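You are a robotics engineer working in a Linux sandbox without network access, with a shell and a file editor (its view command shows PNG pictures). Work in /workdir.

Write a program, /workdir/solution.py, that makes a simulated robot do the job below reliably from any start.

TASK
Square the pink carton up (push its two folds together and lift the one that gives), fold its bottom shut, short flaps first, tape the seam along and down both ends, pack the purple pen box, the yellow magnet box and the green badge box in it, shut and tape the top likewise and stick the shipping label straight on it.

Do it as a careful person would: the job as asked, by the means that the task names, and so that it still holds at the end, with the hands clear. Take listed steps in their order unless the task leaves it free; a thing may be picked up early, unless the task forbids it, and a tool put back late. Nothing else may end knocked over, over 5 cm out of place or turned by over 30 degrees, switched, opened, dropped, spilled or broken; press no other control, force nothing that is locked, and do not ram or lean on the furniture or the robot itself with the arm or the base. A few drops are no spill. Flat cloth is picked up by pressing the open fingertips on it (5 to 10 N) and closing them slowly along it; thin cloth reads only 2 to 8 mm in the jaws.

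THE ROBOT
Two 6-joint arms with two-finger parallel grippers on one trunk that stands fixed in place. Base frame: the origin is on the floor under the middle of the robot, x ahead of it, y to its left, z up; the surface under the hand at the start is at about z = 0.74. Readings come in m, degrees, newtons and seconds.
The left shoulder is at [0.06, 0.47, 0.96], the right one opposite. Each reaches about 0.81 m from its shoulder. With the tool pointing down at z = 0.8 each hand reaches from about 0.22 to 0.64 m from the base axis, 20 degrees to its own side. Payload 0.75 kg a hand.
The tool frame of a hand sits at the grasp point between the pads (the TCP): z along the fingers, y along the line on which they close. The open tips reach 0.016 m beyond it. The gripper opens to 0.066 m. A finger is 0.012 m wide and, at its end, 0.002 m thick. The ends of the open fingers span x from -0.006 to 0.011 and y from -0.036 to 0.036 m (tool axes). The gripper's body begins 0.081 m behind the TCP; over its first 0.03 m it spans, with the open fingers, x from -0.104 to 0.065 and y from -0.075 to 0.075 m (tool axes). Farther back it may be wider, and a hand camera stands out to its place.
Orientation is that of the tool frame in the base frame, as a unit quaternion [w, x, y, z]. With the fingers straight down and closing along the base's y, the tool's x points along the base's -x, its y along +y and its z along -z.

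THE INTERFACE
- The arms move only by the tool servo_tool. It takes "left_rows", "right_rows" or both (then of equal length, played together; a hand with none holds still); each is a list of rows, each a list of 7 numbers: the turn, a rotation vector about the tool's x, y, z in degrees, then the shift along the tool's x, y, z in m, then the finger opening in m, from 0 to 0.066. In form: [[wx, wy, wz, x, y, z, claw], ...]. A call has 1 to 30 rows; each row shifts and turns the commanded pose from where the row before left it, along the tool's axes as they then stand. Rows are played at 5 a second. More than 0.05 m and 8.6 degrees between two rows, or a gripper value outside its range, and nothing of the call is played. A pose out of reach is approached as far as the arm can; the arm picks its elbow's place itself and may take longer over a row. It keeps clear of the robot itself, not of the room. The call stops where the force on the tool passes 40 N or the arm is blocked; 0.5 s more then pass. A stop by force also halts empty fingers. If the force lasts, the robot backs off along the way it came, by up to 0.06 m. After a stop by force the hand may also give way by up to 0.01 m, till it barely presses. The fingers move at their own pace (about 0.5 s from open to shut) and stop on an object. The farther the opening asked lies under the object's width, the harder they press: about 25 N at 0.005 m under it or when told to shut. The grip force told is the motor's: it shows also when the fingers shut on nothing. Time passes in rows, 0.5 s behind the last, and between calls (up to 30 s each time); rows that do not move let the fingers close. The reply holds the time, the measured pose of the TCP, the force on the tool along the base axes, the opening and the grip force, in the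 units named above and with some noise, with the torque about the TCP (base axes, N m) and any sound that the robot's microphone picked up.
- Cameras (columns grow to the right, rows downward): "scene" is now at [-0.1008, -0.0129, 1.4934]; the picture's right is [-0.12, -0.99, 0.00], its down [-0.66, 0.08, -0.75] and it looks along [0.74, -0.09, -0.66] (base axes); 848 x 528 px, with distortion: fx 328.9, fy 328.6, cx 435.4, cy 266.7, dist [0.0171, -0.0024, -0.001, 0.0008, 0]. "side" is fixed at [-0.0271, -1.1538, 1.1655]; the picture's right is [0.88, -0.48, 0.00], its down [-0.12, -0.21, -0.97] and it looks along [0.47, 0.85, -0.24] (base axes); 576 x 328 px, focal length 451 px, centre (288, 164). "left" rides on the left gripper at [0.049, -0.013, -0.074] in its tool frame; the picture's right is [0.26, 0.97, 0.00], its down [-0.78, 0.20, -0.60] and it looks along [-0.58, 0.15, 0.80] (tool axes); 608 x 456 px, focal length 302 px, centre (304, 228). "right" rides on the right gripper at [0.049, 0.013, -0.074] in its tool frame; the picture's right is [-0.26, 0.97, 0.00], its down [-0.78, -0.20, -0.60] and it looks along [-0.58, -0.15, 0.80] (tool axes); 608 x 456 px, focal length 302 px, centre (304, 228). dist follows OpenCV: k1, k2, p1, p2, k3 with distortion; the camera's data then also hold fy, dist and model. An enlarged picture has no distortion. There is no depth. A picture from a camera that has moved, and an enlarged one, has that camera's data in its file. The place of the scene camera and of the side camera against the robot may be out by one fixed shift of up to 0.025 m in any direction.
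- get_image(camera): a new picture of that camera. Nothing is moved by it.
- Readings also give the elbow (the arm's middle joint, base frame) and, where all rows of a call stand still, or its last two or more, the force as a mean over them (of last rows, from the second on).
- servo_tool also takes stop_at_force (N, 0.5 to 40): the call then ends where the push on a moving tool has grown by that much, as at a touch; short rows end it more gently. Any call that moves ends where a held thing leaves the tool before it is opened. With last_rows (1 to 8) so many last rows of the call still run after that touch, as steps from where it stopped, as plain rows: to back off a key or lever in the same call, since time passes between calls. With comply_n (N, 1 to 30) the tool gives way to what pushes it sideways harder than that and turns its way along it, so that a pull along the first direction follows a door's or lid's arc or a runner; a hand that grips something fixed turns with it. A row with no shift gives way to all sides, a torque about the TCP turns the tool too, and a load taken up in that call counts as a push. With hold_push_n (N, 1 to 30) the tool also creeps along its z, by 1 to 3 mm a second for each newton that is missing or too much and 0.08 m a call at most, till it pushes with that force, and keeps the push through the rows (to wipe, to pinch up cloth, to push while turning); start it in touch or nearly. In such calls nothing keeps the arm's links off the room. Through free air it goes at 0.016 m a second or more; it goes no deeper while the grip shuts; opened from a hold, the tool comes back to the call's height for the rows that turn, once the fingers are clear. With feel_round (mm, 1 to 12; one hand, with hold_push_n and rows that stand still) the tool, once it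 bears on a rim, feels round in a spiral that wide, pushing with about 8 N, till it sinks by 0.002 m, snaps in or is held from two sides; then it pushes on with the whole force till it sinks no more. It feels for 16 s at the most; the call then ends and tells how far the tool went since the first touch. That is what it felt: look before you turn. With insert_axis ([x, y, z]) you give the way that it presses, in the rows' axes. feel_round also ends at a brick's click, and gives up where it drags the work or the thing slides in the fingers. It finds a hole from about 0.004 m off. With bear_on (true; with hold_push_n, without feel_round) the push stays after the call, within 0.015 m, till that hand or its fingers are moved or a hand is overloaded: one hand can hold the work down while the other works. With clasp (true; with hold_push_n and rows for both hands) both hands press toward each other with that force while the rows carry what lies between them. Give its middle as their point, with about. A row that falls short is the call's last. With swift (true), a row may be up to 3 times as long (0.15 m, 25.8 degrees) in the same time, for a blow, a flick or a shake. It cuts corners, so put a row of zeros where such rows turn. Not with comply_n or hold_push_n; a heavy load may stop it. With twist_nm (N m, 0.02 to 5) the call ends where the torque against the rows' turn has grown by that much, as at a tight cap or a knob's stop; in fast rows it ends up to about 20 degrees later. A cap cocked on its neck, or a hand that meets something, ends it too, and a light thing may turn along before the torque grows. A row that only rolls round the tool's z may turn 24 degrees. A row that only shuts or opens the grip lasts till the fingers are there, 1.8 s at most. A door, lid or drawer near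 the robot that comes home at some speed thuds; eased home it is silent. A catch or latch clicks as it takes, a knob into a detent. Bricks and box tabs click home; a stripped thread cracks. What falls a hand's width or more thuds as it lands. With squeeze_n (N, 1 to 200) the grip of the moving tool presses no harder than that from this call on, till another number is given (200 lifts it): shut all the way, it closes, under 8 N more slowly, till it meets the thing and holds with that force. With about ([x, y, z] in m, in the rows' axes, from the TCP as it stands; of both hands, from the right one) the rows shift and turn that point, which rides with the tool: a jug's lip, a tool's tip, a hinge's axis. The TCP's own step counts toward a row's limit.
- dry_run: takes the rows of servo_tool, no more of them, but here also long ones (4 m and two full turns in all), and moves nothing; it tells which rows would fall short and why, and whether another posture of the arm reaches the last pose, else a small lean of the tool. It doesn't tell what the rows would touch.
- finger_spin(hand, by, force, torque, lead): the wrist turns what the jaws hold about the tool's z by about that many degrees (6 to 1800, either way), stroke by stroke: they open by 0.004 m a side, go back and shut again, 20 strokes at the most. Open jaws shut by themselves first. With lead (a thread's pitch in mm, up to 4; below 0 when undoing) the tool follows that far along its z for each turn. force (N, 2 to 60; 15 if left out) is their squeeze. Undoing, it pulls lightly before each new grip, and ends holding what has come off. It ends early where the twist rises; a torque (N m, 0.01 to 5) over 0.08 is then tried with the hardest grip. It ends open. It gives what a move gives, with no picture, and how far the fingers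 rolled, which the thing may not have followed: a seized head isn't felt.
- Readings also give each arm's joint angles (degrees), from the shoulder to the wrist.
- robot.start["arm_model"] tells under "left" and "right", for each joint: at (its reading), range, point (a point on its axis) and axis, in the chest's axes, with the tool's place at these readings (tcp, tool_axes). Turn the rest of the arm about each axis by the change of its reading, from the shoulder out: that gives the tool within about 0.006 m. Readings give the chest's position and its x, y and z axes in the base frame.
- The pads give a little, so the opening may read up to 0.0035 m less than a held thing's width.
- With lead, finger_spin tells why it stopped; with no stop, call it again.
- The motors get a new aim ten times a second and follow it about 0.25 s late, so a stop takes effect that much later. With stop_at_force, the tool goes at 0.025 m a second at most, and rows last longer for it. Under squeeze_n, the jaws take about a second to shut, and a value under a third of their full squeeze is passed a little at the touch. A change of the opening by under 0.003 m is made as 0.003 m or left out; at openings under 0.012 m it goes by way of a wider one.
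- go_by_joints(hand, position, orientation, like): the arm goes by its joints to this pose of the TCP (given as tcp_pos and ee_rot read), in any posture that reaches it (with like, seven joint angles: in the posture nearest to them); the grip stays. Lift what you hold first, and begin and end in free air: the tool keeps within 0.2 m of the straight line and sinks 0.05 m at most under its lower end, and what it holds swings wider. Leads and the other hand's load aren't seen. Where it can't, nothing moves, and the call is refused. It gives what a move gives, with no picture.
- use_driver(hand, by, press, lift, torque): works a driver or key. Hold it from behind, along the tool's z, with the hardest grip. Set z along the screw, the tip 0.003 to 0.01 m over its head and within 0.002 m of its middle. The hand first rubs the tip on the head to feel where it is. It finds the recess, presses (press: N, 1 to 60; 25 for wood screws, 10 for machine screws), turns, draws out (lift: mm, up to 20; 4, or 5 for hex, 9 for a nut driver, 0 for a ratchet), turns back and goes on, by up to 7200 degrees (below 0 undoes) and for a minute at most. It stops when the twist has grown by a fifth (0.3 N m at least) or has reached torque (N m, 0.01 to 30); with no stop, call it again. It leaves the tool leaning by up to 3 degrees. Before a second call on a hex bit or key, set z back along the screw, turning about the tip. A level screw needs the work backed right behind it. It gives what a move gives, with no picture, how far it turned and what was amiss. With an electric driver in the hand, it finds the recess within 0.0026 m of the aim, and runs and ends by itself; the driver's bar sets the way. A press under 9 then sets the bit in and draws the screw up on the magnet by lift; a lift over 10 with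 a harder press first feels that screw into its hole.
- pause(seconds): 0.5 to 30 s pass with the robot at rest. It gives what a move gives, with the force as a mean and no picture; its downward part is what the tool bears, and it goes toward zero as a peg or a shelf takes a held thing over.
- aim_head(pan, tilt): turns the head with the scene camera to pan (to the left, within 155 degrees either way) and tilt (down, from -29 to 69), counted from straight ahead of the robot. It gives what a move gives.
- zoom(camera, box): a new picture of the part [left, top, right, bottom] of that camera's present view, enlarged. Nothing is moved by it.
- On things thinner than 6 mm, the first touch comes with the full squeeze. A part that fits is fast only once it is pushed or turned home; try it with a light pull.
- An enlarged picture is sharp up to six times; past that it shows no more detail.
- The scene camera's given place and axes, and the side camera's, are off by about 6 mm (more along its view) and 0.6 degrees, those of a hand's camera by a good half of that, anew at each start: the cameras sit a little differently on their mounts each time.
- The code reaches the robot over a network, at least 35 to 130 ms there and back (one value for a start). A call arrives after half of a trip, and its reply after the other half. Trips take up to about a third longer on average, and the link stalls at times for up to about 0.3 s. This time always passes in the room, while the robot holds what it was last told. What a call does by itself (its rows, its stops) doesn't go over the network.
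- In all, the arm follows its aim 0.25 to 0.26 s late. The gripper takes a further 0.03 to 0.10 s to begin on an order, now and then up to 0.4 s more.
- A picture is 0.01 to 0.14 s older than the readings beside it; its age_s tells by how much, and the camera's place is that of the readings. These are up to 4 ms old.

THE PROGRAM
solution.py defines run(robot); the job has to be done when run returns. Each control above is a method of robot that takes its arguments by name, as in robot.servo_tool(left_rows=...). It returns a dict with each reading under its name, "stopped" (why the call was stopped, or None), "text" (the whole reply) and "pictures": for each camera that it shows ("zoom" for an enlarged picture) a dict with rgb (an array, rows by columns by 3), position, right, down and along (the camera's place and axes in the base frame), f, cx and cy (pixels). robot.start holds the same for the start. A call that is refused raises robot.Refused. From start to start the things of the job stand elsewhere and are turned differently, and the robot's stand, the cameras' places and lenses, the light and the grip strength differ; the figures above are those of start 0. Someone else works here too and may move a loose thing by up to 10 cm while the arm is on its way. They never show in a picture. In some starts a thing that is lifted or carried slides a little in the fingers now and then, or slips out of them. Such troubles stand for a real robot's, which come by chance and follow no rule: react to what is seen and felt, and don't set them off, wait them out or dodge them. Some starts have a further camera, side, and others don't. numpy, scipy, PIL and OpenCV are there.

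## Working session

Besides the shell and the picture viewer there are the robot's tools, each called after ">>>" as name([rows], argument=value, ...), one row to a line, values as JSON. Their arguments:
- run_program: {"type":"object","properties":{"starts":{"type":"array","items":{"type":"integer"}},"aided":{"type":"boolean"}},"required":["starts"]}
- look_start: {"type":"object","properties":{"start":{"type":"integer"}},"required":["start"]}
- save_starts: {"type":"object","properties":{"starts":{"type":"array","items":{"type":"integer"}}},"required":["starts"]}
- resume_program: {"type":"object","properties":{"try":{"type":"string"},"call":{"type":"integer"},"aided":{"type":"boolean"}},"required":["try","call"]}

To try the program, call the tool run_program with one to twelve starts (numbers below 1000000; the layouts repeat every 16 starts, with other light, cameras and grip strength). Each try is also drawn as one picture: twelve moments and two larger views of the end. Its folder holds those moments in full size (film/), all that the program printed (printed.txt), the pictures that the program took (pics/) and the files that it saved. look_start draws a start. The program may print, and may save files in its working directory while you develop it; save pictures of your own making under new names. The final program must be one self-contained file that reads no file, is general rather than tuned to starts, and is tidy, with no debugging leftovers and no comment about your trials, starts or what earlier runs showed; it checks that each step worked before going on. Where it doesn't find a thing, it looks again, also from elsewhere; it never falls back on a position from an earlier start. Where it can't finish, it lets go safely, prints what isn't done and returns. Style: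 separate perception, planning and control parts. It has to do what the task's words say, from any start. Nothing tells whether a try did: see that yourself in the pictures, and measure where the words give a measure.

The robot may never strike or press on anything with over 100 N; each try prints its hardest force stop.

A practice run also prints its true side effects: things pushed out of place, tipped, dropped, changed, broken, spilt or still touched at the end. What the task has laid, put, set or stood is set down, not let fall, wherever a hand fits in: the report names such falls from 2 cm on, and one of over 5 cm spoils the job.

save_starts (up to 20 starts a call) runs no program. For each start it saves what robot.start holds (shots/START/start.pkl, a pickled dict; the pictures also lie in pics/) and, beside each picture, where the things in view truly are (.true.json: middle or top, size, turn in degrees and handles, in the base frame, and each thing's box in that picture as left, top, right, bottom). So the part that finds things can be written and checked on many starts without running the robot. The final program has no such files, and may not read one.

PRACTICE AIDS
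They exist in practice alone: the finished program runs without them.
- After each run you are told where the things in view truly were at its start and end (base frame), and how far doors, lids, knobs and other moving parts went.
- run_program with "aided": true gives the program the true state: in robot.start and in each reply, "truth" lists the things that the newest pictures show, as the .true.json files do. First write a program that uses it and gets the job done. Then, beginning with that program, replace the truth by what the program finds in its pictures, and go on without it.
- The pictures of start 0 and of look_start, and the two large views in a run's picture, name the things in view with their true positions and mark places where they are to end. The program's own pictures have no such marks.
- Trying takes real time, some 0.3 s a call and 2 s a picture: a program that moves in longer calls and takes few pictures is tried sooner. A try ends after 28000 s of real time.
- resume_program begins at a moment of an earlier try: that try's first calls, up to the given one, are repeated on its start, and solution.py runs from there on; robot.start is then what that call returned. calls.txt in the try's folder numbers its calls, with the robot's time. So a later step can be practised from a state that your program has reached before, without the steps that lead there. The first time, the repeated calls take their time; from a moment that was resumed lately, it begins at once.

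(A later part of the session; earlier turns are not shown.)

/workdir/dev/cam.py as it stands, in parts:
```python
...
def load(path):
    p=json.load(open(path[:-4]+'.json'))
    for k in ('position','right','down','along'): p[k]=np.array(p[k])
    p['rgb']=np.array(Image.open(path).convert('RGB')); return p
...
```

```bash
cd /workdir; ls; ls dev runs; cat solution.py
```

```text
dev
pics
runs
shots
solution.py
start0
tmp
dev:
__pycache__
bot.py
cam.py
cart.py
geo.py
gunx.py
kin.py
last.sh
sheet.py

runs:
002_start0
003_start0
004_start0
005_start0
006_start0
007_start0
008_start9
009_start13
010_start11
011_start11
012_start11
013_start13
014_start13
015_start13
016_start13
017_start13
018_start13
019_start11
020_start11
021_start11
022_start11
023_start11
024_start11
025_start11
026_start11
import sys; sys.path.insert(0,'/workdir/dev')
from bot import *
from geo import *
def run(robot):
    b=Bot(robot,'/workdir/runs/010_start11/square.pkl')
    c=np.array([0.467,-0.138,0.744]); u=rot(Z,-99)@X; a=np.cross(Z,u)
    b.image('scene')
    def see(tag): b.show(tag); b.zoom('scene',c+Z*0.1-u*0.03,0.2); b.carton()
    p,R=b.cmd['right']; k=np.array([0.018,0,-0.015]); K=p+R@k
    R=frame(lean(-u,-25),x=-u)
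    b.move(right=(K-R@k,R),w=20,hold=2); see('rolled')
    for i in range(6):
        b.shift('right',-Z*0.005,hold=2); b.show('press',['right'])
        if b.force('right')[2]>9: break
    b.shift('left',-u*0.03); b.move(left=(b.cmd['left'][0]-u*0.14+Z*0.2,None)); see('left off')
    b.mark('pressed')
    p0=b.cmd['right'][0]
    for th in (100,110,120,130,142):
        t=np.radians(th); d=u*0.175*np.cos(t)+Z*0.175*(np.sin(t)-1)
        b.move(right=(p0+d,None),v=0.05,hold=2); b.show('th%d'%th,['right'])
        if th in (110,130,142): b.zoom('scene',c+Z*0.1-u*0.03,0.2); b.carton()
    b.mark('over')
    ws=[(p0+u*0.175*np.cos(t)+Z*0.175*(np.sin(t)-1)+(u*0.03+Z*0.03)*f,None) for t,f in zip(np.radians([130,115,100,85]),[0.3,0.6,1,1.5])]
    b.move(right=ws,v=0.05); b.shift('right',u*0.05+Z*0.05); see('free')
    b.mark('free')
```

```bash
cd /workdir/dev; cat bot.py kin.py cart.py gunx.py; cat geo.py
```

```text
from kin import *
import time, pickle, os, json
np.set_printoptions(precision=3,suppress=True,linewidth=200)
OPEN,SHUT=0.066,0.0
TABLE=0.74
def angle(Ra,Rb): return np.degrees(np.linalg.norm(Rot.from_matrix(Ra.T@Rb).as_rotvec()))
def slerp(Ra,Rb,t): return Ra@Rot.from_rotvec(Rot.from_matrix(Ra.T@Rb).as_rotvec()*t).as_matrix()
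class Bot:
    def __init__(s,robot,state=None):
        s.robot=robot; s.r=robot.start; s.n=0; s.pics={}; s.log=[]; s.seen={t['name']:t for t in robot.start.get('truth',[])}
        s.cmd={h:(s.pos(h),s.ori(h)) for h in SIDE}; s.grip={h:OPEN for h in SIDE}; s.mem={}
        if state:
            d=pickle.load(open(state,'rb')); s.cmd,s.grip,s.n,s.mem,s.r=d['cmd'],d['grip'],d['n'],d['mem'],d['r']
    def mark(s,name):
        pickle.dump(dict(cmd=s.cmd,grip=s.grip,n=s.n,mem=s.mem,r={k:v for k,v in s.r.items() if k!='pictures'}),open(name+'.pkl','wb'))
        print('MARK',name,'call',s.n,'t',s.r.get('t'))
    def call(s,name,**kw):
        r=getattr(s.robot,name)(**kw); s.n+=1
        if 'left_tcp_pos' in r: s.r=r
        if 'truth' in r: s.tr={t['name']:t for t in r['truth']}; s.seen.update(s.tr)
        return r
    def pos(s,h): return np.array(s.r[h+'_tcp_pos'])
    def ori(s,h): return q2R(s.r[h+'_ee_rot'])
    def force(s,h): return np.array(s.r.get(h+'_mean force',s.r[h+'_force']))
    def gap(s,h): return s.r[h+'_finger_gap']
    def joints(s,h): return np.array(s.r[h+'_joint angles'])[[0,1,3,4,5,6]]
    def show(s,tag='',hands=SIDE):
        for h in hands:
            print(f'{tag:10s}{h[0].upper()} p',s.pos(h),'err',np.round((s.pos(h)-s.cmd[h][0])*1000).astype(int),'F',np.round(s.force(h),1),'gap %.1f'%(s.gap(h)*1000),'q',np.round(s.joints(h)).astype(int),(s.r['stopped'] or '')[:90])
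    def jump(s,h,p,R,like=None):
        q=ik(h,p,R,like)
        kw={} if q is None else dict(like=[q[0],q[1],0,q[2],q[3],q[4],q[5]])
        r=s.call('go_by_joints',hand=h,position=[float(v) for v in p],orientation=R2q(R),**kw)
        s.cmd[h]=(np.array(p,float),R)
        if r['stopped']: print('JUMP STOP',r['stopped']); s.cmd[h]=(s.pos(h),s.ori(h))
        return r
    def play(s,tracks,**opts):
        """tracks: hand -> list of (p,R,grip), one per row"""
        n=len(next(iter(tracks.values())))
        for a in range(0,n,30):
            kw={}
            for h,tr in tracks.items():
                p,R=s.cmd[h]; rows=[]
                for (p1,R1,g) in tr[a:a+30]:
                    rows.append([*map(float,Rot.from_matrix(R.T@R1).as_rotvec(degrees=True)),*map(float,R.T@(p1-p)),float(g)]); p,R=p1,R1
                kw[h+'_rows']=rows; s.cmd[h]=(np.array(p),R); s.grip[h]=g
            r=s.call('servo_tool',**kw,**opts)
            odd=[l for l in r['text'].split('\n') if not l.startswith(('left_','right_','chest','head','t:','left joints','right joints','stops so far','stopped'))]
            if odd: print('   NOTE',odd)
            if r['stopped']:
                if 'as much as was asked' not in r['stopped']: print('   STOP',r['stopped'])
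                for h in SIDE: s.cmd[h]=(s.pos(h),s.cmd[h][1] if angle(s.cmd[h][1],s.ori(h))<3 and 'asked' in r['stopped'] else s.ori(h))
                return r
            if 'hold_push_n' in opts:
                for h in tracks:
                    p,R=s.cmd[h]; z=R[:,2]; s.cmd[h]=(p+z*((s.pos(h)-p)@z+opts['hold_push_n']/1700),R)
        return r
    def move(s,left=None,right=None,v=0.12,w=35,hold=0,**opts):
        """waypoints (p,R[,grip]); None keeps"""
        ways={h:(x if isinstance(x,list) else [x]) for h,x in (('left',left),('right',right)) if x is not None}
        m=max(map(len,ways.values())); cur={h:(*s.cmd[h],s.grip[h]) for h in ways}; tracks={h:[] for h in ways}
        for k in range(m):
            nxt={}
            for h,ws in ways.items():
                x=tuple(ws[min(k,len(ws)-1)])+(None,)
                nxt[h]=tuple(c if a is None else a for a,c in zip(x[:3],cur[h]))
            n=max(max(int(np.ceil(np.linalg.norm(nxt[h][0]-cur[h][0])/(v*0.2)-1e-6)),int(np.ceil(angle(nxt[h][1],cur[h][1])/(w*0.2)-1e-6)),1) for h in ways)
            for h in ways:
                for i in range(1,n+1):
                    tracks[h].append((cur[h][0]+(np.asarray(nxt[h][0])-cur[h][0])*i/n,slerp(cur[h][1],nxt[h][1],i/n),nxt[h][2]))
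            cur=nxt
        for h in ways:
            tracks[h]+=[tracks[h][-1]]*hold
            q=s.joints(h)
            for i,(p,R,g) in enumerate(tracks[h]):
                q1=ik(h,p,R,q)
                if margin(q1)<0 or np.abs(q1-q).max()>40: print('   PLAN WARN',h,i,p,q,q1); break
                q=q1
        return s.play(tracks,**opts)
    def shift(s,h,d,**kw): return s.move(**{h:(s.cmd[h][0]+np.asarray(d),None)},**kw)
    def fingers(s,h,g,**kw): return s.play({h:[(*s.cmd[h],g)]},**kw)
    def touch(s,h,d,f=3,**kw): return s.shift(h,d,v=0.02,stop_at_force=f,**kw)
    def settle(s,h,p,tol=0.002,tries=2):
        for _ in range(tries):
            e=p-s.pos(h)
            if np.linalg.norm(e)<tol: break
            s.shift(h,e)
    def image(s,cam):
        p=s.call('get_image',camera=cam)['pictures'][cam]; s.pics[cam]=p; return p
    def zoom(s,cam,P,half):
        """half: metres round P"""
        if cam not in s.pics: s.image(cam)
        p=s.pics[cam]; d=np.array(P)-p['position']; k=p['f']/(d@p['along'])
        u,v=p['cx']+k*d@p['right'], p['cy']+k*d@p['down']
        H,W=p['rgb'].shape[:2]; hh=min(half*k,H/2-1); w=hh*W/H
        u=np.clip(u,w,W-w); v=np.clip(v,hh,H-hh)
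        return s.call('zoom',camera=cam,box=[int(u-w),int(v-hh),int(u+w),int(v+hh)])['pictures']['zoom']
    def carton(s,tag=''):
        o=[]
        for n,t in sorted(s.tr.items()):
            if n=='pink carton': o.insert(0,f"C {t['centre']} yaw {t['yaw']} tilt {t['tilt']}")
            elif n.startswith('pink') and 'now' in t: o.append(''.join(w[0] for w in n.split()[2:])+':%g'%t['now'])
        print(tag,'CARTON',' '.join(o))
import numpy as np
from scipy.spatial.transform import Rotation as Rot
UP=np.array([0,0,1.])
L1,L2,L3,BEND=0.3059,0.300,0.1997,11.27
def q2R(q): return Rot.from_quat([q[1],q[2],q[3],q[0]]).as_matrix()
def R2q(R):
    q=Rot.from_matrix(R).as_quat(); return [float(q[3]),float(q[0]),float(q[1]),float(q[2])]
def rot(axis,deg):
    a=np.asarray(axis,float); return Rot.from_rotvec(a/np.linalg.norm(a)*np.radians(deg)).as_matrix()
def unit(v):
    v=np.asarray(v,float); return v/np.linalg.norm(v)
def frame(z,y=None,x=None):
    z=unit(z)
    if y is not None:
        y=np.asarray(y,float); y=unit(y-z*(y@z)); return np.column_stack([np.cross(y,z),y,z])
    x=np.asarray(x,float); x=unit(x-z*(x@z)); return np.column_stack([x,np.cross(z,x),z])
SIDE={'left':1,'right':-1}
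LIM=np.array([[-175,175],[-104,70],[2,178],[-175,175],[-105,126],[-175,175]],float)
def shoulder(h): return np.array([0.06,0.47*SIDE[h],0.96])
X,Y,Z=np.eye(3)
def fk(h,q):
    s=SIDE[h]
    if len(q)==7: q=[q[0],q[1],q[3],q[4],q[5],q[6]]
    R=rot(Z,-s*q[0])@rot(Y,q[1]); e=shoulder(h)+R@rot(Y,BEND)@Z*L1
    R=R@rot(Y,q[2]); w=e+R@Z*L2
    R=R@rot(Z,-s*q[3])@rot(Y,q[4])@rot(Z,-s*q[5])
    return w+R@Z*L3,R,e,w
def ik(h,p,R,near=None):
    """all elbow-up solutions"""
    s=SIDE[h]; w=np.asarray(p)-R[:,2]*L3-shoulder(h)
    d=np.linalg.norm(w)
    if d>L1+L2 or d<0.05: return None
    hd=np.degrees(np.arctan2(w[1],w[0])); r=np.hypot(w[0],w[1])
    a=np.degrees(np.arccos((L1*L1+d*d-L2*L2)/(2*L1*d))); b=np.degrees(np.arccos((L2*L2+d*d-L1*L1)/(2*L2*d)))
    el=np.degrees(np.arctan2(r,w[2])); q2=el-a-BEND; q3=el+b-q2
    M=(rot(Z,hd)@rot(Y,q2+q3)).T@R
    q5=np.degrees(np.arccos(np.clip(M[2,2],-1,1))); q4=np.degrees(np.arctan2(M[1,2],M[0,2])); q6=np.degrees(np.arctan2(M[2,1],-M[2,0]))
    wr=lambda x:(x+180)%360-180
    sols=[np.array([-s*hd,q2,q3,wr(-s*q4),q5,wr(-s*q6)]),np.array([-s*hd,q2,q3,wr(-s*(q4+180)),-q5,wr(-s*(q6+180))])]
    if near is None: near=np.array([0,0,90,0,60,0.])
    near=np.asarray(near,float)
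    if len(near)==7: near=near[[0,1,3,4,5,6]]
    sols.sort(key=lambda q:np.abs(q-near)[3:].sum())
    return sols[0]
def margin(q):
    return -99 if q is None else float(np.minimum(q-LIM[:,0],LIM[:,1]-q).min())
from bot import *
from geo import *
def model(th):
    t=np.radians(th); d=np.array([np.cos(t),np.sin(t),0]); n=np.array([-np.sin(t),np.cos(t),0])
    W={'front':-0.085*d-0.002*Y,'back':0.085*d+0.002*Y,'left':-0.12*X+0.002*n,'right':0.12*X-0.002*n}
    m={}
    for k,p in W.items():
        m['pink carton' if k=='front' else f'pink carton {k} wall']=('centre',p)
        e=0.0515 if k in('front','back') else 0.0465
        m[f'pink carton {k} top flap']=('pivot',p-Z*e); m[f'pink carton {k} bottom flap']=('pivot',p+Z*e)
    return m
def pose(tr):
    """centre, axes (u, front->back, toward the BOTTOM flaps), theta"""
    th=[t['now'] if 'back' not in n else 180-t['now'] for n,t in tr.items() if n.startswith('pink') and n.endswith('wall')]
    th=th[0] if th else 90
    m=model(th); A=np.array([v[1] for n,v in m.items() if n in tr]); B=np.array([tr[n][v[0]] for n,v in m.items() if n in tr])
    R=Rot.align_vectors(B-B.mean(0),A-A.mean(0))[0].as_matrix(); c=B.mean(0)-R@A.mean(0)
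    return c,R,th
def look(b,tag='',c=(0.44,-0.1,0.87),half=0.24,cam='scene'):
    b.zoom(cam,np.array(c),half)
    try:
        c,R,th=pose(b.tr)
        print(tag,'C',c,'hd %.0f'%np.degrees(np.arctan2(R[1,0],R[0,0])),'e',R[:,2],'th %.1f'%th,' '.join(''.join(w[0] for w in n.split()[2:4])+':%.0f'%t['now'] for n,t in sorted(b.tr.items()) if n.endswith('flap')))
        return c,R,th
    except Exception as e: print(tag,'no pose',e)
from bot import *
from geo import *
def inhand(b):
    t=b.tr['teal tape gun']; R=b.ori('right'); p=b.pos('right')
    c=R.T@(t['centre']-p); h=R.T@(t['handles'][0]-p)
    d=c-h; x=unit(d-Y*0.0175); y=unit(Y-x*x[1]); G=np.column_stack([x,y,np.cross(x,y)])
    return h+G@[0.235,-0.033,0],G
def handfor(gp,gR,P,T,tilt):
    """hand pose with roller at P, travel T, handle leaning forward by tilt"""
    x=-Z*np.cos(np.radians(tilt))-T*np.sin(np.radians(tilt)); z=np.cross(Z,T); W=np.column_stack([x,np.cross(z,x),z])
    R=W@gR.T; return P-R@gp,R
def roller(b,gp): return b.pos('right')+b.ori('right')@gp
from kin import *
def boxpts(lo,hi,step=0.012):
    ax=[np.linspace(a,b,max(2,int(np.ceil((b-a)/step))+1)) for a,b in zip(lo,hi)]
    G=np.stack(np.meshgrid(*ax,indexing='ij'),-1).reshape(-1,3)
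    return G[(np.isclose(G,lo)|np.isclose(G,hi)).any(1)]
_cache={}
def handparts(h,gap):
    key=(h,round(gap,3))
    if key in _cache: return _cache[key]
    parts={}
    # z, x lo, x hi, inner y, outer y (from the tip's inner face)
    prof=np.array([[0.016,-0.004,0.009,0,0.002],[0,-0.011,0.014,0.002,0.010],[-0.02,-0.02,0.021,0.004,0.020],[-0.036,-0.028,0.027,0.006,0.026],[-0.052,-0.028,0.027,0.008,0.028],[-0.058,-0.021,0.021,0.008,0.028],[-0.072,-0.021,0.021,0.008,0.028]])
    F=[]
    for z in np.linspace(0.016,-0.072,15):
        a=[np.interp(-z,-prof[:,0],prof[:,k]) for k in range(1,5)]
        for s in (-1,1):
            for x in np.linspace(a[0],a[1],4):
                for y in a[2:]: F.append([x,s*(gap/2+y),z])
    F=np.array(F); parts['tip']=F[F[:,2]>-0.001]; parts['finger']=F[F[:,2]<=-0.001]
    parts['rail']=np.vstack([boxpts([-0.022,-0.076,-0.10],[0.022,0.076,-0.072]),boxpts([-0.038,-0.035,-0.10],[0.034,0.035,-0.085])])
    yc=-0.013*SIDE[h]
    parts['cam']=boxpts([0.04,yc-0.013,-0.088],[0.065,yc+0.013,-0.063])
    D=boxpts([-0.021,-0.022,-0.012],[0.021,0.022,0.012])@rot(Y,30).T+[-0.086,0,-0.111]
    parts['d405']=np.vstack([D,boxpts([-0.075,-0.012,-0.135],[-0.04,0.012,-0.115])])
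    parts['motor']=np.vstack([boxpts([-0.042,-0.02,-0.135],[0.02,0.02,-0.10]),boxpts([-0.035,-0.035,-0.215],[0.035,0.035,-0.135],0.02)])
    _cache[key]=parts; return parts
def armpts(h,p,R,gap,near=None):
    out={k:p+v@R.T for k,v in handparts(h,gap).items()}
    q=ik(h,p,R,near)
    if q is not None:
        _,_,e,w=fk(h,q); d=unit(e-w); a=unit(np.cross(d,Z+1e-3)); c=np.cross(d,a)
        ring=np.array([a*np.cos(t)+c*np.sin(t) for t in np.arange(8)*np.pi/4])
        out['forearm']=np.vstack([w+d*s+ring*(0.038 if s<0.11 else 0.025) for s in np.arange(0,0.3,0.025)])
    return out,q
class Box:
    def __init__(s,c,R,size): s.c=np.array(c,float); s.R=R if np.ndim(R) else rot(Z,R); s.h=np.array(size,float)/2
    def dist(s,P):
        d=np.abs((P-s.c)@s.R)-s.h
        return np.linalg.norm(np.maximum(d,0),axis=1)+np.minimum(d.max(1),0)
    def pts(s,step=0.012): return s.c+boxpts(-s.h,s.h,step)@s.R.T
    def moved(s,p,R): return Box(p+R@s.c,R@s.R,s.h*2)
class Cyl:
    def __init__(s,c,R,r,hh): s.c=np.array(c,float); s.R=R; s.r=r; s.hh=hh
    def dist(s,P):
        L=(P-s.c)@s.R; d=np.stack([np.hypot(L[:,0],L[:,1])-s.r,np.abs(L[:,2])-s.hh],1)
        return np.linalg.norm(np.maximum(d,0),axis=1)+np.minimum(d.max(1),0)
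    def pts(s,step=0.012):
        return s.c+np.array([[s.r*np.cos(t),s.r*np.sin(t),z] for t in np.linspace(0,2*np.pi,max(10,int(6.3*s.r/step)),endpoint=False) for z in np.linspace(-s.hh,s.hh,5)])@s.R.T
    def moved(s,p,R): return Cyl(p+R@s.c,R@s.R,s.r,s.hh)
I3=np.eye(3)
GUN={'roller':Cyl([0,0,0],I3,0.012,0.026),'roll':Cyl([-0.107,0.0615,0],I3,0.054,0.025),'handle':Box([-0.235,0.033,0],I3,[0.12,0.024,0.038]),
     'blade':Box([-0.015,0.019,0],I3,[0.004,0.014,0.05]),'plate':Box([-0.10,0.035,-0.028],I3,[0.19,0.05,0.003])}
GUN_P,GUN_R=np.array([0.642,-0.541,0.769]),rot(Z,10)
def gun_at(p,R): return {k:v.moved(p,R) for k,v in GUN.items()}
def room(tr=None):
    o={'table':Box([0.62,-0.1,0.69],I3,[0.7,1.6,0.1]),'card':Box([0.871,-0.289,0.873],rot(Z,-8)@rot(Y,27),[0.005,0.42,0.3])}
    o.update(gun_at(GUN_P,GUN_R))
    for n,t in (tr or {}).items():
        if n.endswith(' box'): o[n]=Box(t['centre'],t['yaw'],t['size'])
        if n=='shipping label':
            R=rot(Z,t['yaw']); o['feeder']=Box(np.array(t['centre'])+R@[0,0.026,-0.038],R,[0.12,0.118,0.075]); o['label']=Box(t['centre'],R,[0.076,0.114,0.002])
    return o
def clear(parts,obs,lim=0.015,skip=()):
    out=[]
    for a,P in parts.items():
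        for n,o in obs.items():
            if (a,n) in skip: continue
            d=o.dist(P).min()
            if d<lim: out.append((round(d*1000),a,n))
    return sorted(out)
def between(A,B):
    from scipy.spatial import cKDTree
    best=(9,)
    for b,Q in B.items():
        t=cKDTree(Q)
        for a,P in A.items(): best=min(best,(t.query(P)[0].min(),a,b))
    return (round(best[0]*1000),)+best[1:]
def draw(groups,out='/workdir/tmp/s.png',scale=700,c=(0.42,-0.15,0.9)):
    from PIL import Image,ImageDraw
    W=520; im=Image.new('RGB',(3*W,W*len(groups)),'white'); d=ImageDraw.Draw(im)
    for r,g in enumerate(groups):
        for k,(u,v) in enumerate([(-Y,-X),(-Y,-Z),(X,-Z)]):
            for P,col in g:
                for x,y in zip((P-c)@u*scale,(P-c)@v*scale):
                    if abs(x)<W/2 and abs(y)<W/2: d.rectangle([k*W+W/2+x,r*W+W/2+y,k*W+W/2+x+1,r*W+W/2+y+1],fill=col)
    im.save(out)
def truth(i):
    import json; d={}
    for c in ['scene','left','right','side']:
        for t in json.load(open(f'/workdir/shots/{i}/pics/000_{c}.true.json'))['things']: d[t['name']]=t
    if 'pink carton' not in d:
        t=d['pink carton inside']; d['pink carton']=dict(centre=list(np.array(t['top'])+rot(Z,t['yaw'])@Y*0.0445),yaw=t['yaw'])
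    return d
def lean(d,deg): return np.asarray(d)*np.sin(np.radians(deg))-Z*np.cos(np.radians(deg))
def gunpose(t):
    R=rot(Z,t['yaw']); return np.array(t['centre'])+R@[0.1415,-0.0505,0],R
```

View /workdir/start0/pics/000_scene.png

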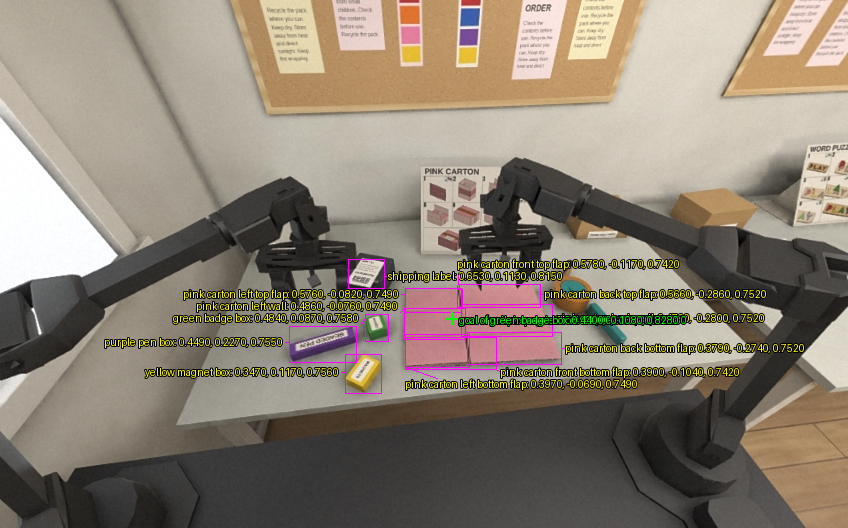

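```bash
cd /workdir; ls runs/026_start11 runs/026_start11/film runs/026_start11/pics; cat runs/026_start11/printed.txt | tail -20; cat dev/last.sh dev/cam.py dev/sheet.py; python -c "
import json
d=json.load(open('shots/0/pics/000_scene.true.json'))
for t in d['things']: print(t)
"
```

```text
runs/026_start11:
calls.txt
film
film.png
free.pkl
over.pkl
pics
pressed.pkl
printed.txt
solution.py

runs/026_start11/film:
00_32s.png
01_32s.png
02_32s.png
03_37s.png
04_37s.png
05_43s.png
06_43s.png
07_48s.png
08_48s.png
09_56s.png
10_56s.png
11_57s.png

runs/026_start11/pics:
036_zoom.json
036_zoom.png
037_scene.json
037_scene.png
039_zoom.json
039_zoom.png
045_zoom.json
045_zoom.png
049_zoom.json
049_zoom.png
053_zoom.json
053_zoom.png
055_zoom.json
055_zoom.png
059_zoom.json
059_zoom.png
 CARTON C [0.464, -0.14, 0.746] yaw -99.0 tilt 2 bbf:0 btf:0 bw:86.4 fbf:1.1 ftf:0.2 lbf:0 ltf:0 lw:93.6 rbf:-0 rtf:0.1 rw:93.6
press     R p [ 0.438 -0.271  0.914] err [-1 -9  2] F [-3.5 -5.   5.3] gap 66.1 q [ 36  30  79 -18  90 138] 
press     R p [ 0.439 -0.271  0.914] err [ 0 -9  7] F [-4.2 -5.  11.9] gap 66.1 q [ 36  30  79 -18  90 138] 
left off  L p [0.491 0.14  0.951] err [ 1 -5 -9] F [ 0.4  0.9 -1.4] gap 66.1 q [ 22  32  77  49  68 -92] 
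left off  R p [ 0.44  -0.267  0.908] err [ 1 -4  1] F [ 0.6 -1.3  3.2] gap 66.1 q [ 36  31  79 -18  89 138] 
 CARTON C [0.464, -0.137, 0.742] yaw -99.0 tilt 0 bbf:0.1 btf:0 bw:86.2 fbf:1 ftf:0.1 lbf:0 ltf:0 lw:93.8 rbf:-0 rtf:0.1 rw:93.8
MARK pressed call 37 t 41.1
th100     R p [ 0.444 -0.237  0.902] err [ 0 -5 -2] F [-2.9 -3.4  1.8] gap 65.8 q [ 39  35  72 -17  92 140] 
th110     R p [ 0.448 -0.209  0.893] err [-1 -5 -3] F [-3.2 -3.9  0.9] gap 66.1 q [ 41  41  64 -16  96 141] 
 CARTON C [0.465, -0.129, 0.742] yaw -100.0 tilt 0 bbf:0.1 btf:0 bw:68 fbf:1 ftf:0.1 lbf:0 ltf:0 lw:112 rbf:-0 rtf:0.1 rw:112
th120     R p [ 0.454 -0.181  0.881] err [ 1 -5 -2] F [-3.8 -4.2  0.4] gap 66.1 q [ 43  47  54 -16  99 142] 
th130     R p [ 0.457 -0.156  0.862] err [ 1 -4 -4] F [-4.4 -4.4  0.3] gap 66.1 q [ 44  54  45 -16 102 142] 
 CARTON C [0.468, -0.111, 0.742] yaw -102.0 tilt 0 bbf:0.1 btf:0 bw:52.2 fbf:1 ftf:0.1 lbf:0 ltf:0 lw:127.8 rbf:-0 rtf:0.1 rw:127.8
th142     R p [ 0.467 -0.14   0.84 ] err [  6 -14   0] F [-5.3 -9.2  5.4] gap 66.1 q [ 45  63  32 -16 107 143] 
 CARTON C [0.466, -0.093, 0.742] yaw -104.0 tilt 0 bbf:-0.1 btf:-3.3 bw:45 fbf:1 ftf:0.1 lbf:2.2 lw:135 rbf:-0 rtf:0.1 rw:135
MARK over call 45 t 50.1
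free      L p [0.492 0.141 0.955] err [ 2 -5 -5] F [ 1.2 -0.1 -1.4] gap 66.1 q [ 22  31  77  49  68 -92] 
free      R p [ 0.424 -0.368  0.993] err [ 3  3 -8] F [3.2 0.8 0.9] gap 66.1 q [ 26  14  89 -20  93 126] 
 CARTON C [0.466, -0.092, 0.742] yaw -104.0 tilt 0 bbf:-0.1 btf:-1.2 bw:99.3 lbf:1.3 ltf:1.3 lw:80.7 rbf:-0 rtf:0.1 rw:80.7
MARK free call 48 t 56.9
#!/bin/bash
# usage: last.sh COLS W [glob]
d=$(ls -d /workdir/runs/* | tail -1); echo $d
n=$(wc -c < $d/printed.txt); head -c $((n>3000 ? n-2900 : 0)) $d/printed.txt | tail -n ${4:-60} | cut -c1-220
python3 /workdir/dev/sheet.py $1 $2 $(ls $d/pics/${3:-*zoom.png} | grep -v /000_)
import json, numpy as np, cv2
from PIL import Image
def load(path):
    p=json.load(open(path[:-4]+'.json'))
    for k in ('position','right','down','along'): p[k]=np.array(p[k])
    p['rgb']=np.array(Image.open(path).convert('RGB')); return p
def ray(p,u,v):
    x,y=(u-p['cx'])/p['f'],(v-p['cy'])/p.get('fy',p['f'])
    if 'dist' in p:
        x,y=cv2.undistortPoints(np.array([[[x,y]]],float),np.eye(3),np.array(p['dist'],float))[0,0]
    return p['right']*x+p['down']*y+p['along']
def onz(p,u,v,z):
    d=ray(p,u,v); return p['position']+d*(z-p['position'][2])/d[2]
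def proj(p,P):
    d=np.atleast_2d(P)-p['position']; c=np.stack([d@p['right'],d@p['down'],d@p['along']],1)
    K=np.array([[p['f'],0,p['cx']],[0,p.get('fy',p['f']),p['cy']],[0,0,1]])
    return cv2.projectPoints(c,np.zeros(3),np.zeros(3),K,np.array(p.get('dist',[0]*5),float))[0][:,0]
def ortho(p,z,x0,x1,y0,y1,res=0.0005):
    xs=np.arange(x1,x0,-res); ys=np.arange(y1,y0,-res)
    XX,YY=np.meshgrid(xs,ys,indexing='ij'); P=np.stack([XX,YY,np.full_like(XX,z)],-1).reshape(-1,3)
    uv=proj(p,P).reshape(len(xs),len(ys),2).astype(np.float32)
    im=cv2.remap(p['rgb'],uv[...,0],uv[...,1],cv2.INTER_LINEAR)
    return im
def grid(im,x0,x1,y0,y1,res,step=0.02):
    im=im.copy()
    for x in np.arange(np.ceil(x0/step)*step,x1,step):
        r=int((x1-x)/res); o=im.copy(); cv2.line(o,(0,r),(im.shape[1],r),(0,0,255),1); im=cv2.addWeighted(im,.7,o,.3,0); cv2.putText(im,'%.2f'%x,(0,r),0,0.35,(255,0,0))
    for y in np.arange(np.ceil(y0/step)*step,y1,step):
        c=int((y1-y)/res); o=im.copy(); cv2.line(o,(c,0),(c,im.shape[0]),(0,0,255),1); im=cv2.addWeighted(im,.7,o,.3,0); cv2.putText(im,'%.2f'%y,(c-15,10),0,0.35,(255,0,0))
    return im
import sys
from PIL import Image, ImageDraw
import os
def sheet(paths,out,cols=2,w=760):
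    ims=[Image.open(p).convert('RGB') for p in paths]
    ims=[i.resize((w,int(i.height*w/i.width)),Image.LANCZOS) for i in ims]
    h=max(i.height for i in ims); rows=(len(ims)+cols-1)//cols
    S=Image.new('RGB',(cols*w,rows*h))
    for k,i in enumerate(ims):
        d=ImageDraw.Draw(i); d.rectangle([0,0,110,12],fill=(0,0,0)); d.text((2,0),os.path.basename(paths[k])[:-4],fill=(255,255,0))
        S.paste(i,((k%cols)*w,(k//cols)*h))
    S.save(out)
if __name__=='__main__':
    sheet(sys.argv[3:],'/workdir/tmp/s.png',int(sys.argv[1]),int(sys.argv[2]))
{'name': 'pink carton', 'centre': [0.484, -0.111, 0.742], 'size': [0.24, 0.101, 0.004], 'yaw': -94.0, 'tilt': 0, 'foot_top_z': [0.74, 0.743]}
{'name': 'purple pen box', 'centre': [0.449, 0.227, 0.755], 'size': [0.165, 0.036, 0.03], 'yaw': 104.0, 'tilt': 0, 'foot_top_z': [0.74, 0.77], 'box': [289, 326, 356, 362]}
{'name': 'pink carton inside', 'top': [0.44, -0.108, 0.828], 'size': [0.228, 0.158], 'yaw': -94.0}
{'name': 'yellow magnet box', 'centre': [0.347, 0.117, 0.756], 'size': [0.075, 0.05, 0.032], 'yaw': 147.0, 'tilt': 0, 'foot_top_z': [0.74, 0.772], 'box': [345, 354, 381, 393]}
{'name': 'green badge box', 'centre': [0.484, 0.087, 0.758], 'size': [0.055, 0.05, 0.036], 'yaw': -165.0, 'tilt': 0, 'foot_top_z': [0.74, 0.776], 'box': [365, 314, 388, 341]}
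{'name': 'shipping label', 'centre': [0.653, 0.113, 0.815], 'size': [0.076, 0.114, 0.0], 'yaw': -112.0, 'tilt': 0, 'foot_top_z': [0.814, 0.816], 'box': [348, 259, 384, 288]}
{'name': 'pink carton back bottom flap', 'centre': [0.379, -0.274, 0.752], 'handles': [[0.342, -0.31, 0.752]], 'moves': 'turns', 'axis': [-0.07, -1.0, 0.0], 'pivot': [0.422, -0.277, 0.752], 'now': 0.0, 'shut_open': [90.0, 0.0], 'box': [467, 332, 561, 364]}
{'name': 'pink carton front bottom flap', 'centre': [0.39, -0.104, 0.742], 'handles': [[0.358, -0.063, 0.742]], 'moves': 'turns', 'axis': [0.07, 1.0, 0.0], 'pivot': [0.433, -0.107, 0.742], 'now': 0.0, 'shut_open': [90.0, 0.0], 'box': [405, 337, 496, 369]}
{'name': 'pink carton left bottom flap', 'centre': [0.397, -0.069, 0.749], 'handles': [[0.36, -0.094, 0.75]], 'moves': 'turns', 'axis': [-0.07, -1.0, 0.03], 'pivot': [0.44, -0.072, 0.749], 'now': 0.0, 'shut_open': [90.0, 0.0], 'box': [405, 334, 469, 367]}
{'name': 'pink carton right bottom flap', 'centre': [0.38, -0.309, 0.745], 'handles': [[0.348, -0.279, 0.744]], 'moves': 'turns', 'axis': [0.07, 1.0, -0.03], 'pivot': [0.424, -0.312, 0.745], 'now': -0.0, 'shut_open': [90.0, 0.0]}
{'name': 'pink carton back wall', 'centre': [0.473, -0.28, 0.752], 'moves': 'turns', 'axis': [-1.0, 0.07, 0.0], 'pivot': [0.465, -0.4, 0.75], 'now': 178.0, 'shut_open': [90.0, 0.0], 'box': [461, 304, 552, 336]}
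{'name': 'pink carton left wall', 'centre': [0.486, -0.076, 0.749], 'moves': 'turns', 'axis': [-1.0, 0.07, 0.0], 'pivot': [0.481, -0.16, 0.75], 'now': 2.0, 'shut_open': [90.0, 0.0], 'box': [404, 308, 465, 339]}
{'name': 'pink carton right wall', 'centre': [0.47, -0.315, 0.745], 'moves': 'turns', 'axis': [-1.0, 0.07, 0.0], 'pivot': [0.476, -0.23, 0.743], 'now': 2.0, 'shut_open': [90.0, 0.0]}
{'name': 'pink carton back top flap', 'centre': [0.566, -0.286, 0.752], 'handles': [[0.601, -0.289, 0.752]], 'moves': 'turns', 'axis': [0.07, 1.0, 0.0], 'pivot': [0.523, -0.283, 0.752], 'now': 0.0, 'shut_open': [90.0, 0.0], 'box': [459, 284, 540, 307]}
{'name': 'pink carton left top flap', 'centre': [0.576, -0.082, 0.749], 'handles': [[0.611, -0.084, 0.749]], 'moves': 'turns', 'axis': [0.07, 1.0, -0.03], 'pivot': [0.533, -0.079, 0.749], 'now': 0.0, 'shut_open': [90.0, 0.0], 'box': [405, 288, 461, 312]}
{'name': 'pink carton front top flap', 'centre': [0.578, -0.117, 0.742], 'handles': [[0.612, -0.119, 0.742]], 'moves': 'turns', 'axis': [-0.07, -1.0, 0.0], 'pivot': [0.535, -0.114, 0.742], 'now': 0.0, 'shut_open': [90.0, 0.0], 'box': [457, 289, 462, 307]}
```

```bash
cd /workdir; ls runs/002_start0/pics runs/003_start0/pics tmp | head -80; python3 dev/sheet.py 2 760 runs/026_start11/pics/059_zoom.png runs/026_start11/film/11_57s.png
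```

```text
runs/002_start0/pics:
000_left.json
000_left.png
000_right.json
000_right.png
000_scene.json
000_scene.png
000_side.json
000_side.png
004_scene.json
004_scene.png
005_zoom.json
005_zoom.png
006_zoom.json
006_zoom.png
007_zoom.json
007_zoom.png
008_zoom.json
008_zoom.png
009_zoom.json
009_zoom.png
010_zoom.json
010_zoom.png
012_right.json
012_right.png

runs/003_start0/pics:
000_left.json
000_left.png
000_right.json
000_right.png
000_scene.json
000_scene.png
000_side.json
000_side.png
003_scene.json
003_scene.png
004_zoom.json
004_zoom.png
005_zoom.json
005_zoom.png
006_zoom.json
006_zoom.png
027_right.json
027_right.png
028_zoom.json
028_zoom.png
031_right.json
031_right.png
032_zoom.json
032_zoom.png
034_right.json
034_right.png
035_zoom.json
035_zoom.png

tmp:
s.png
sheet0.png
sheet1.png
t1.py
t2.py
t3.py
t4.py
```

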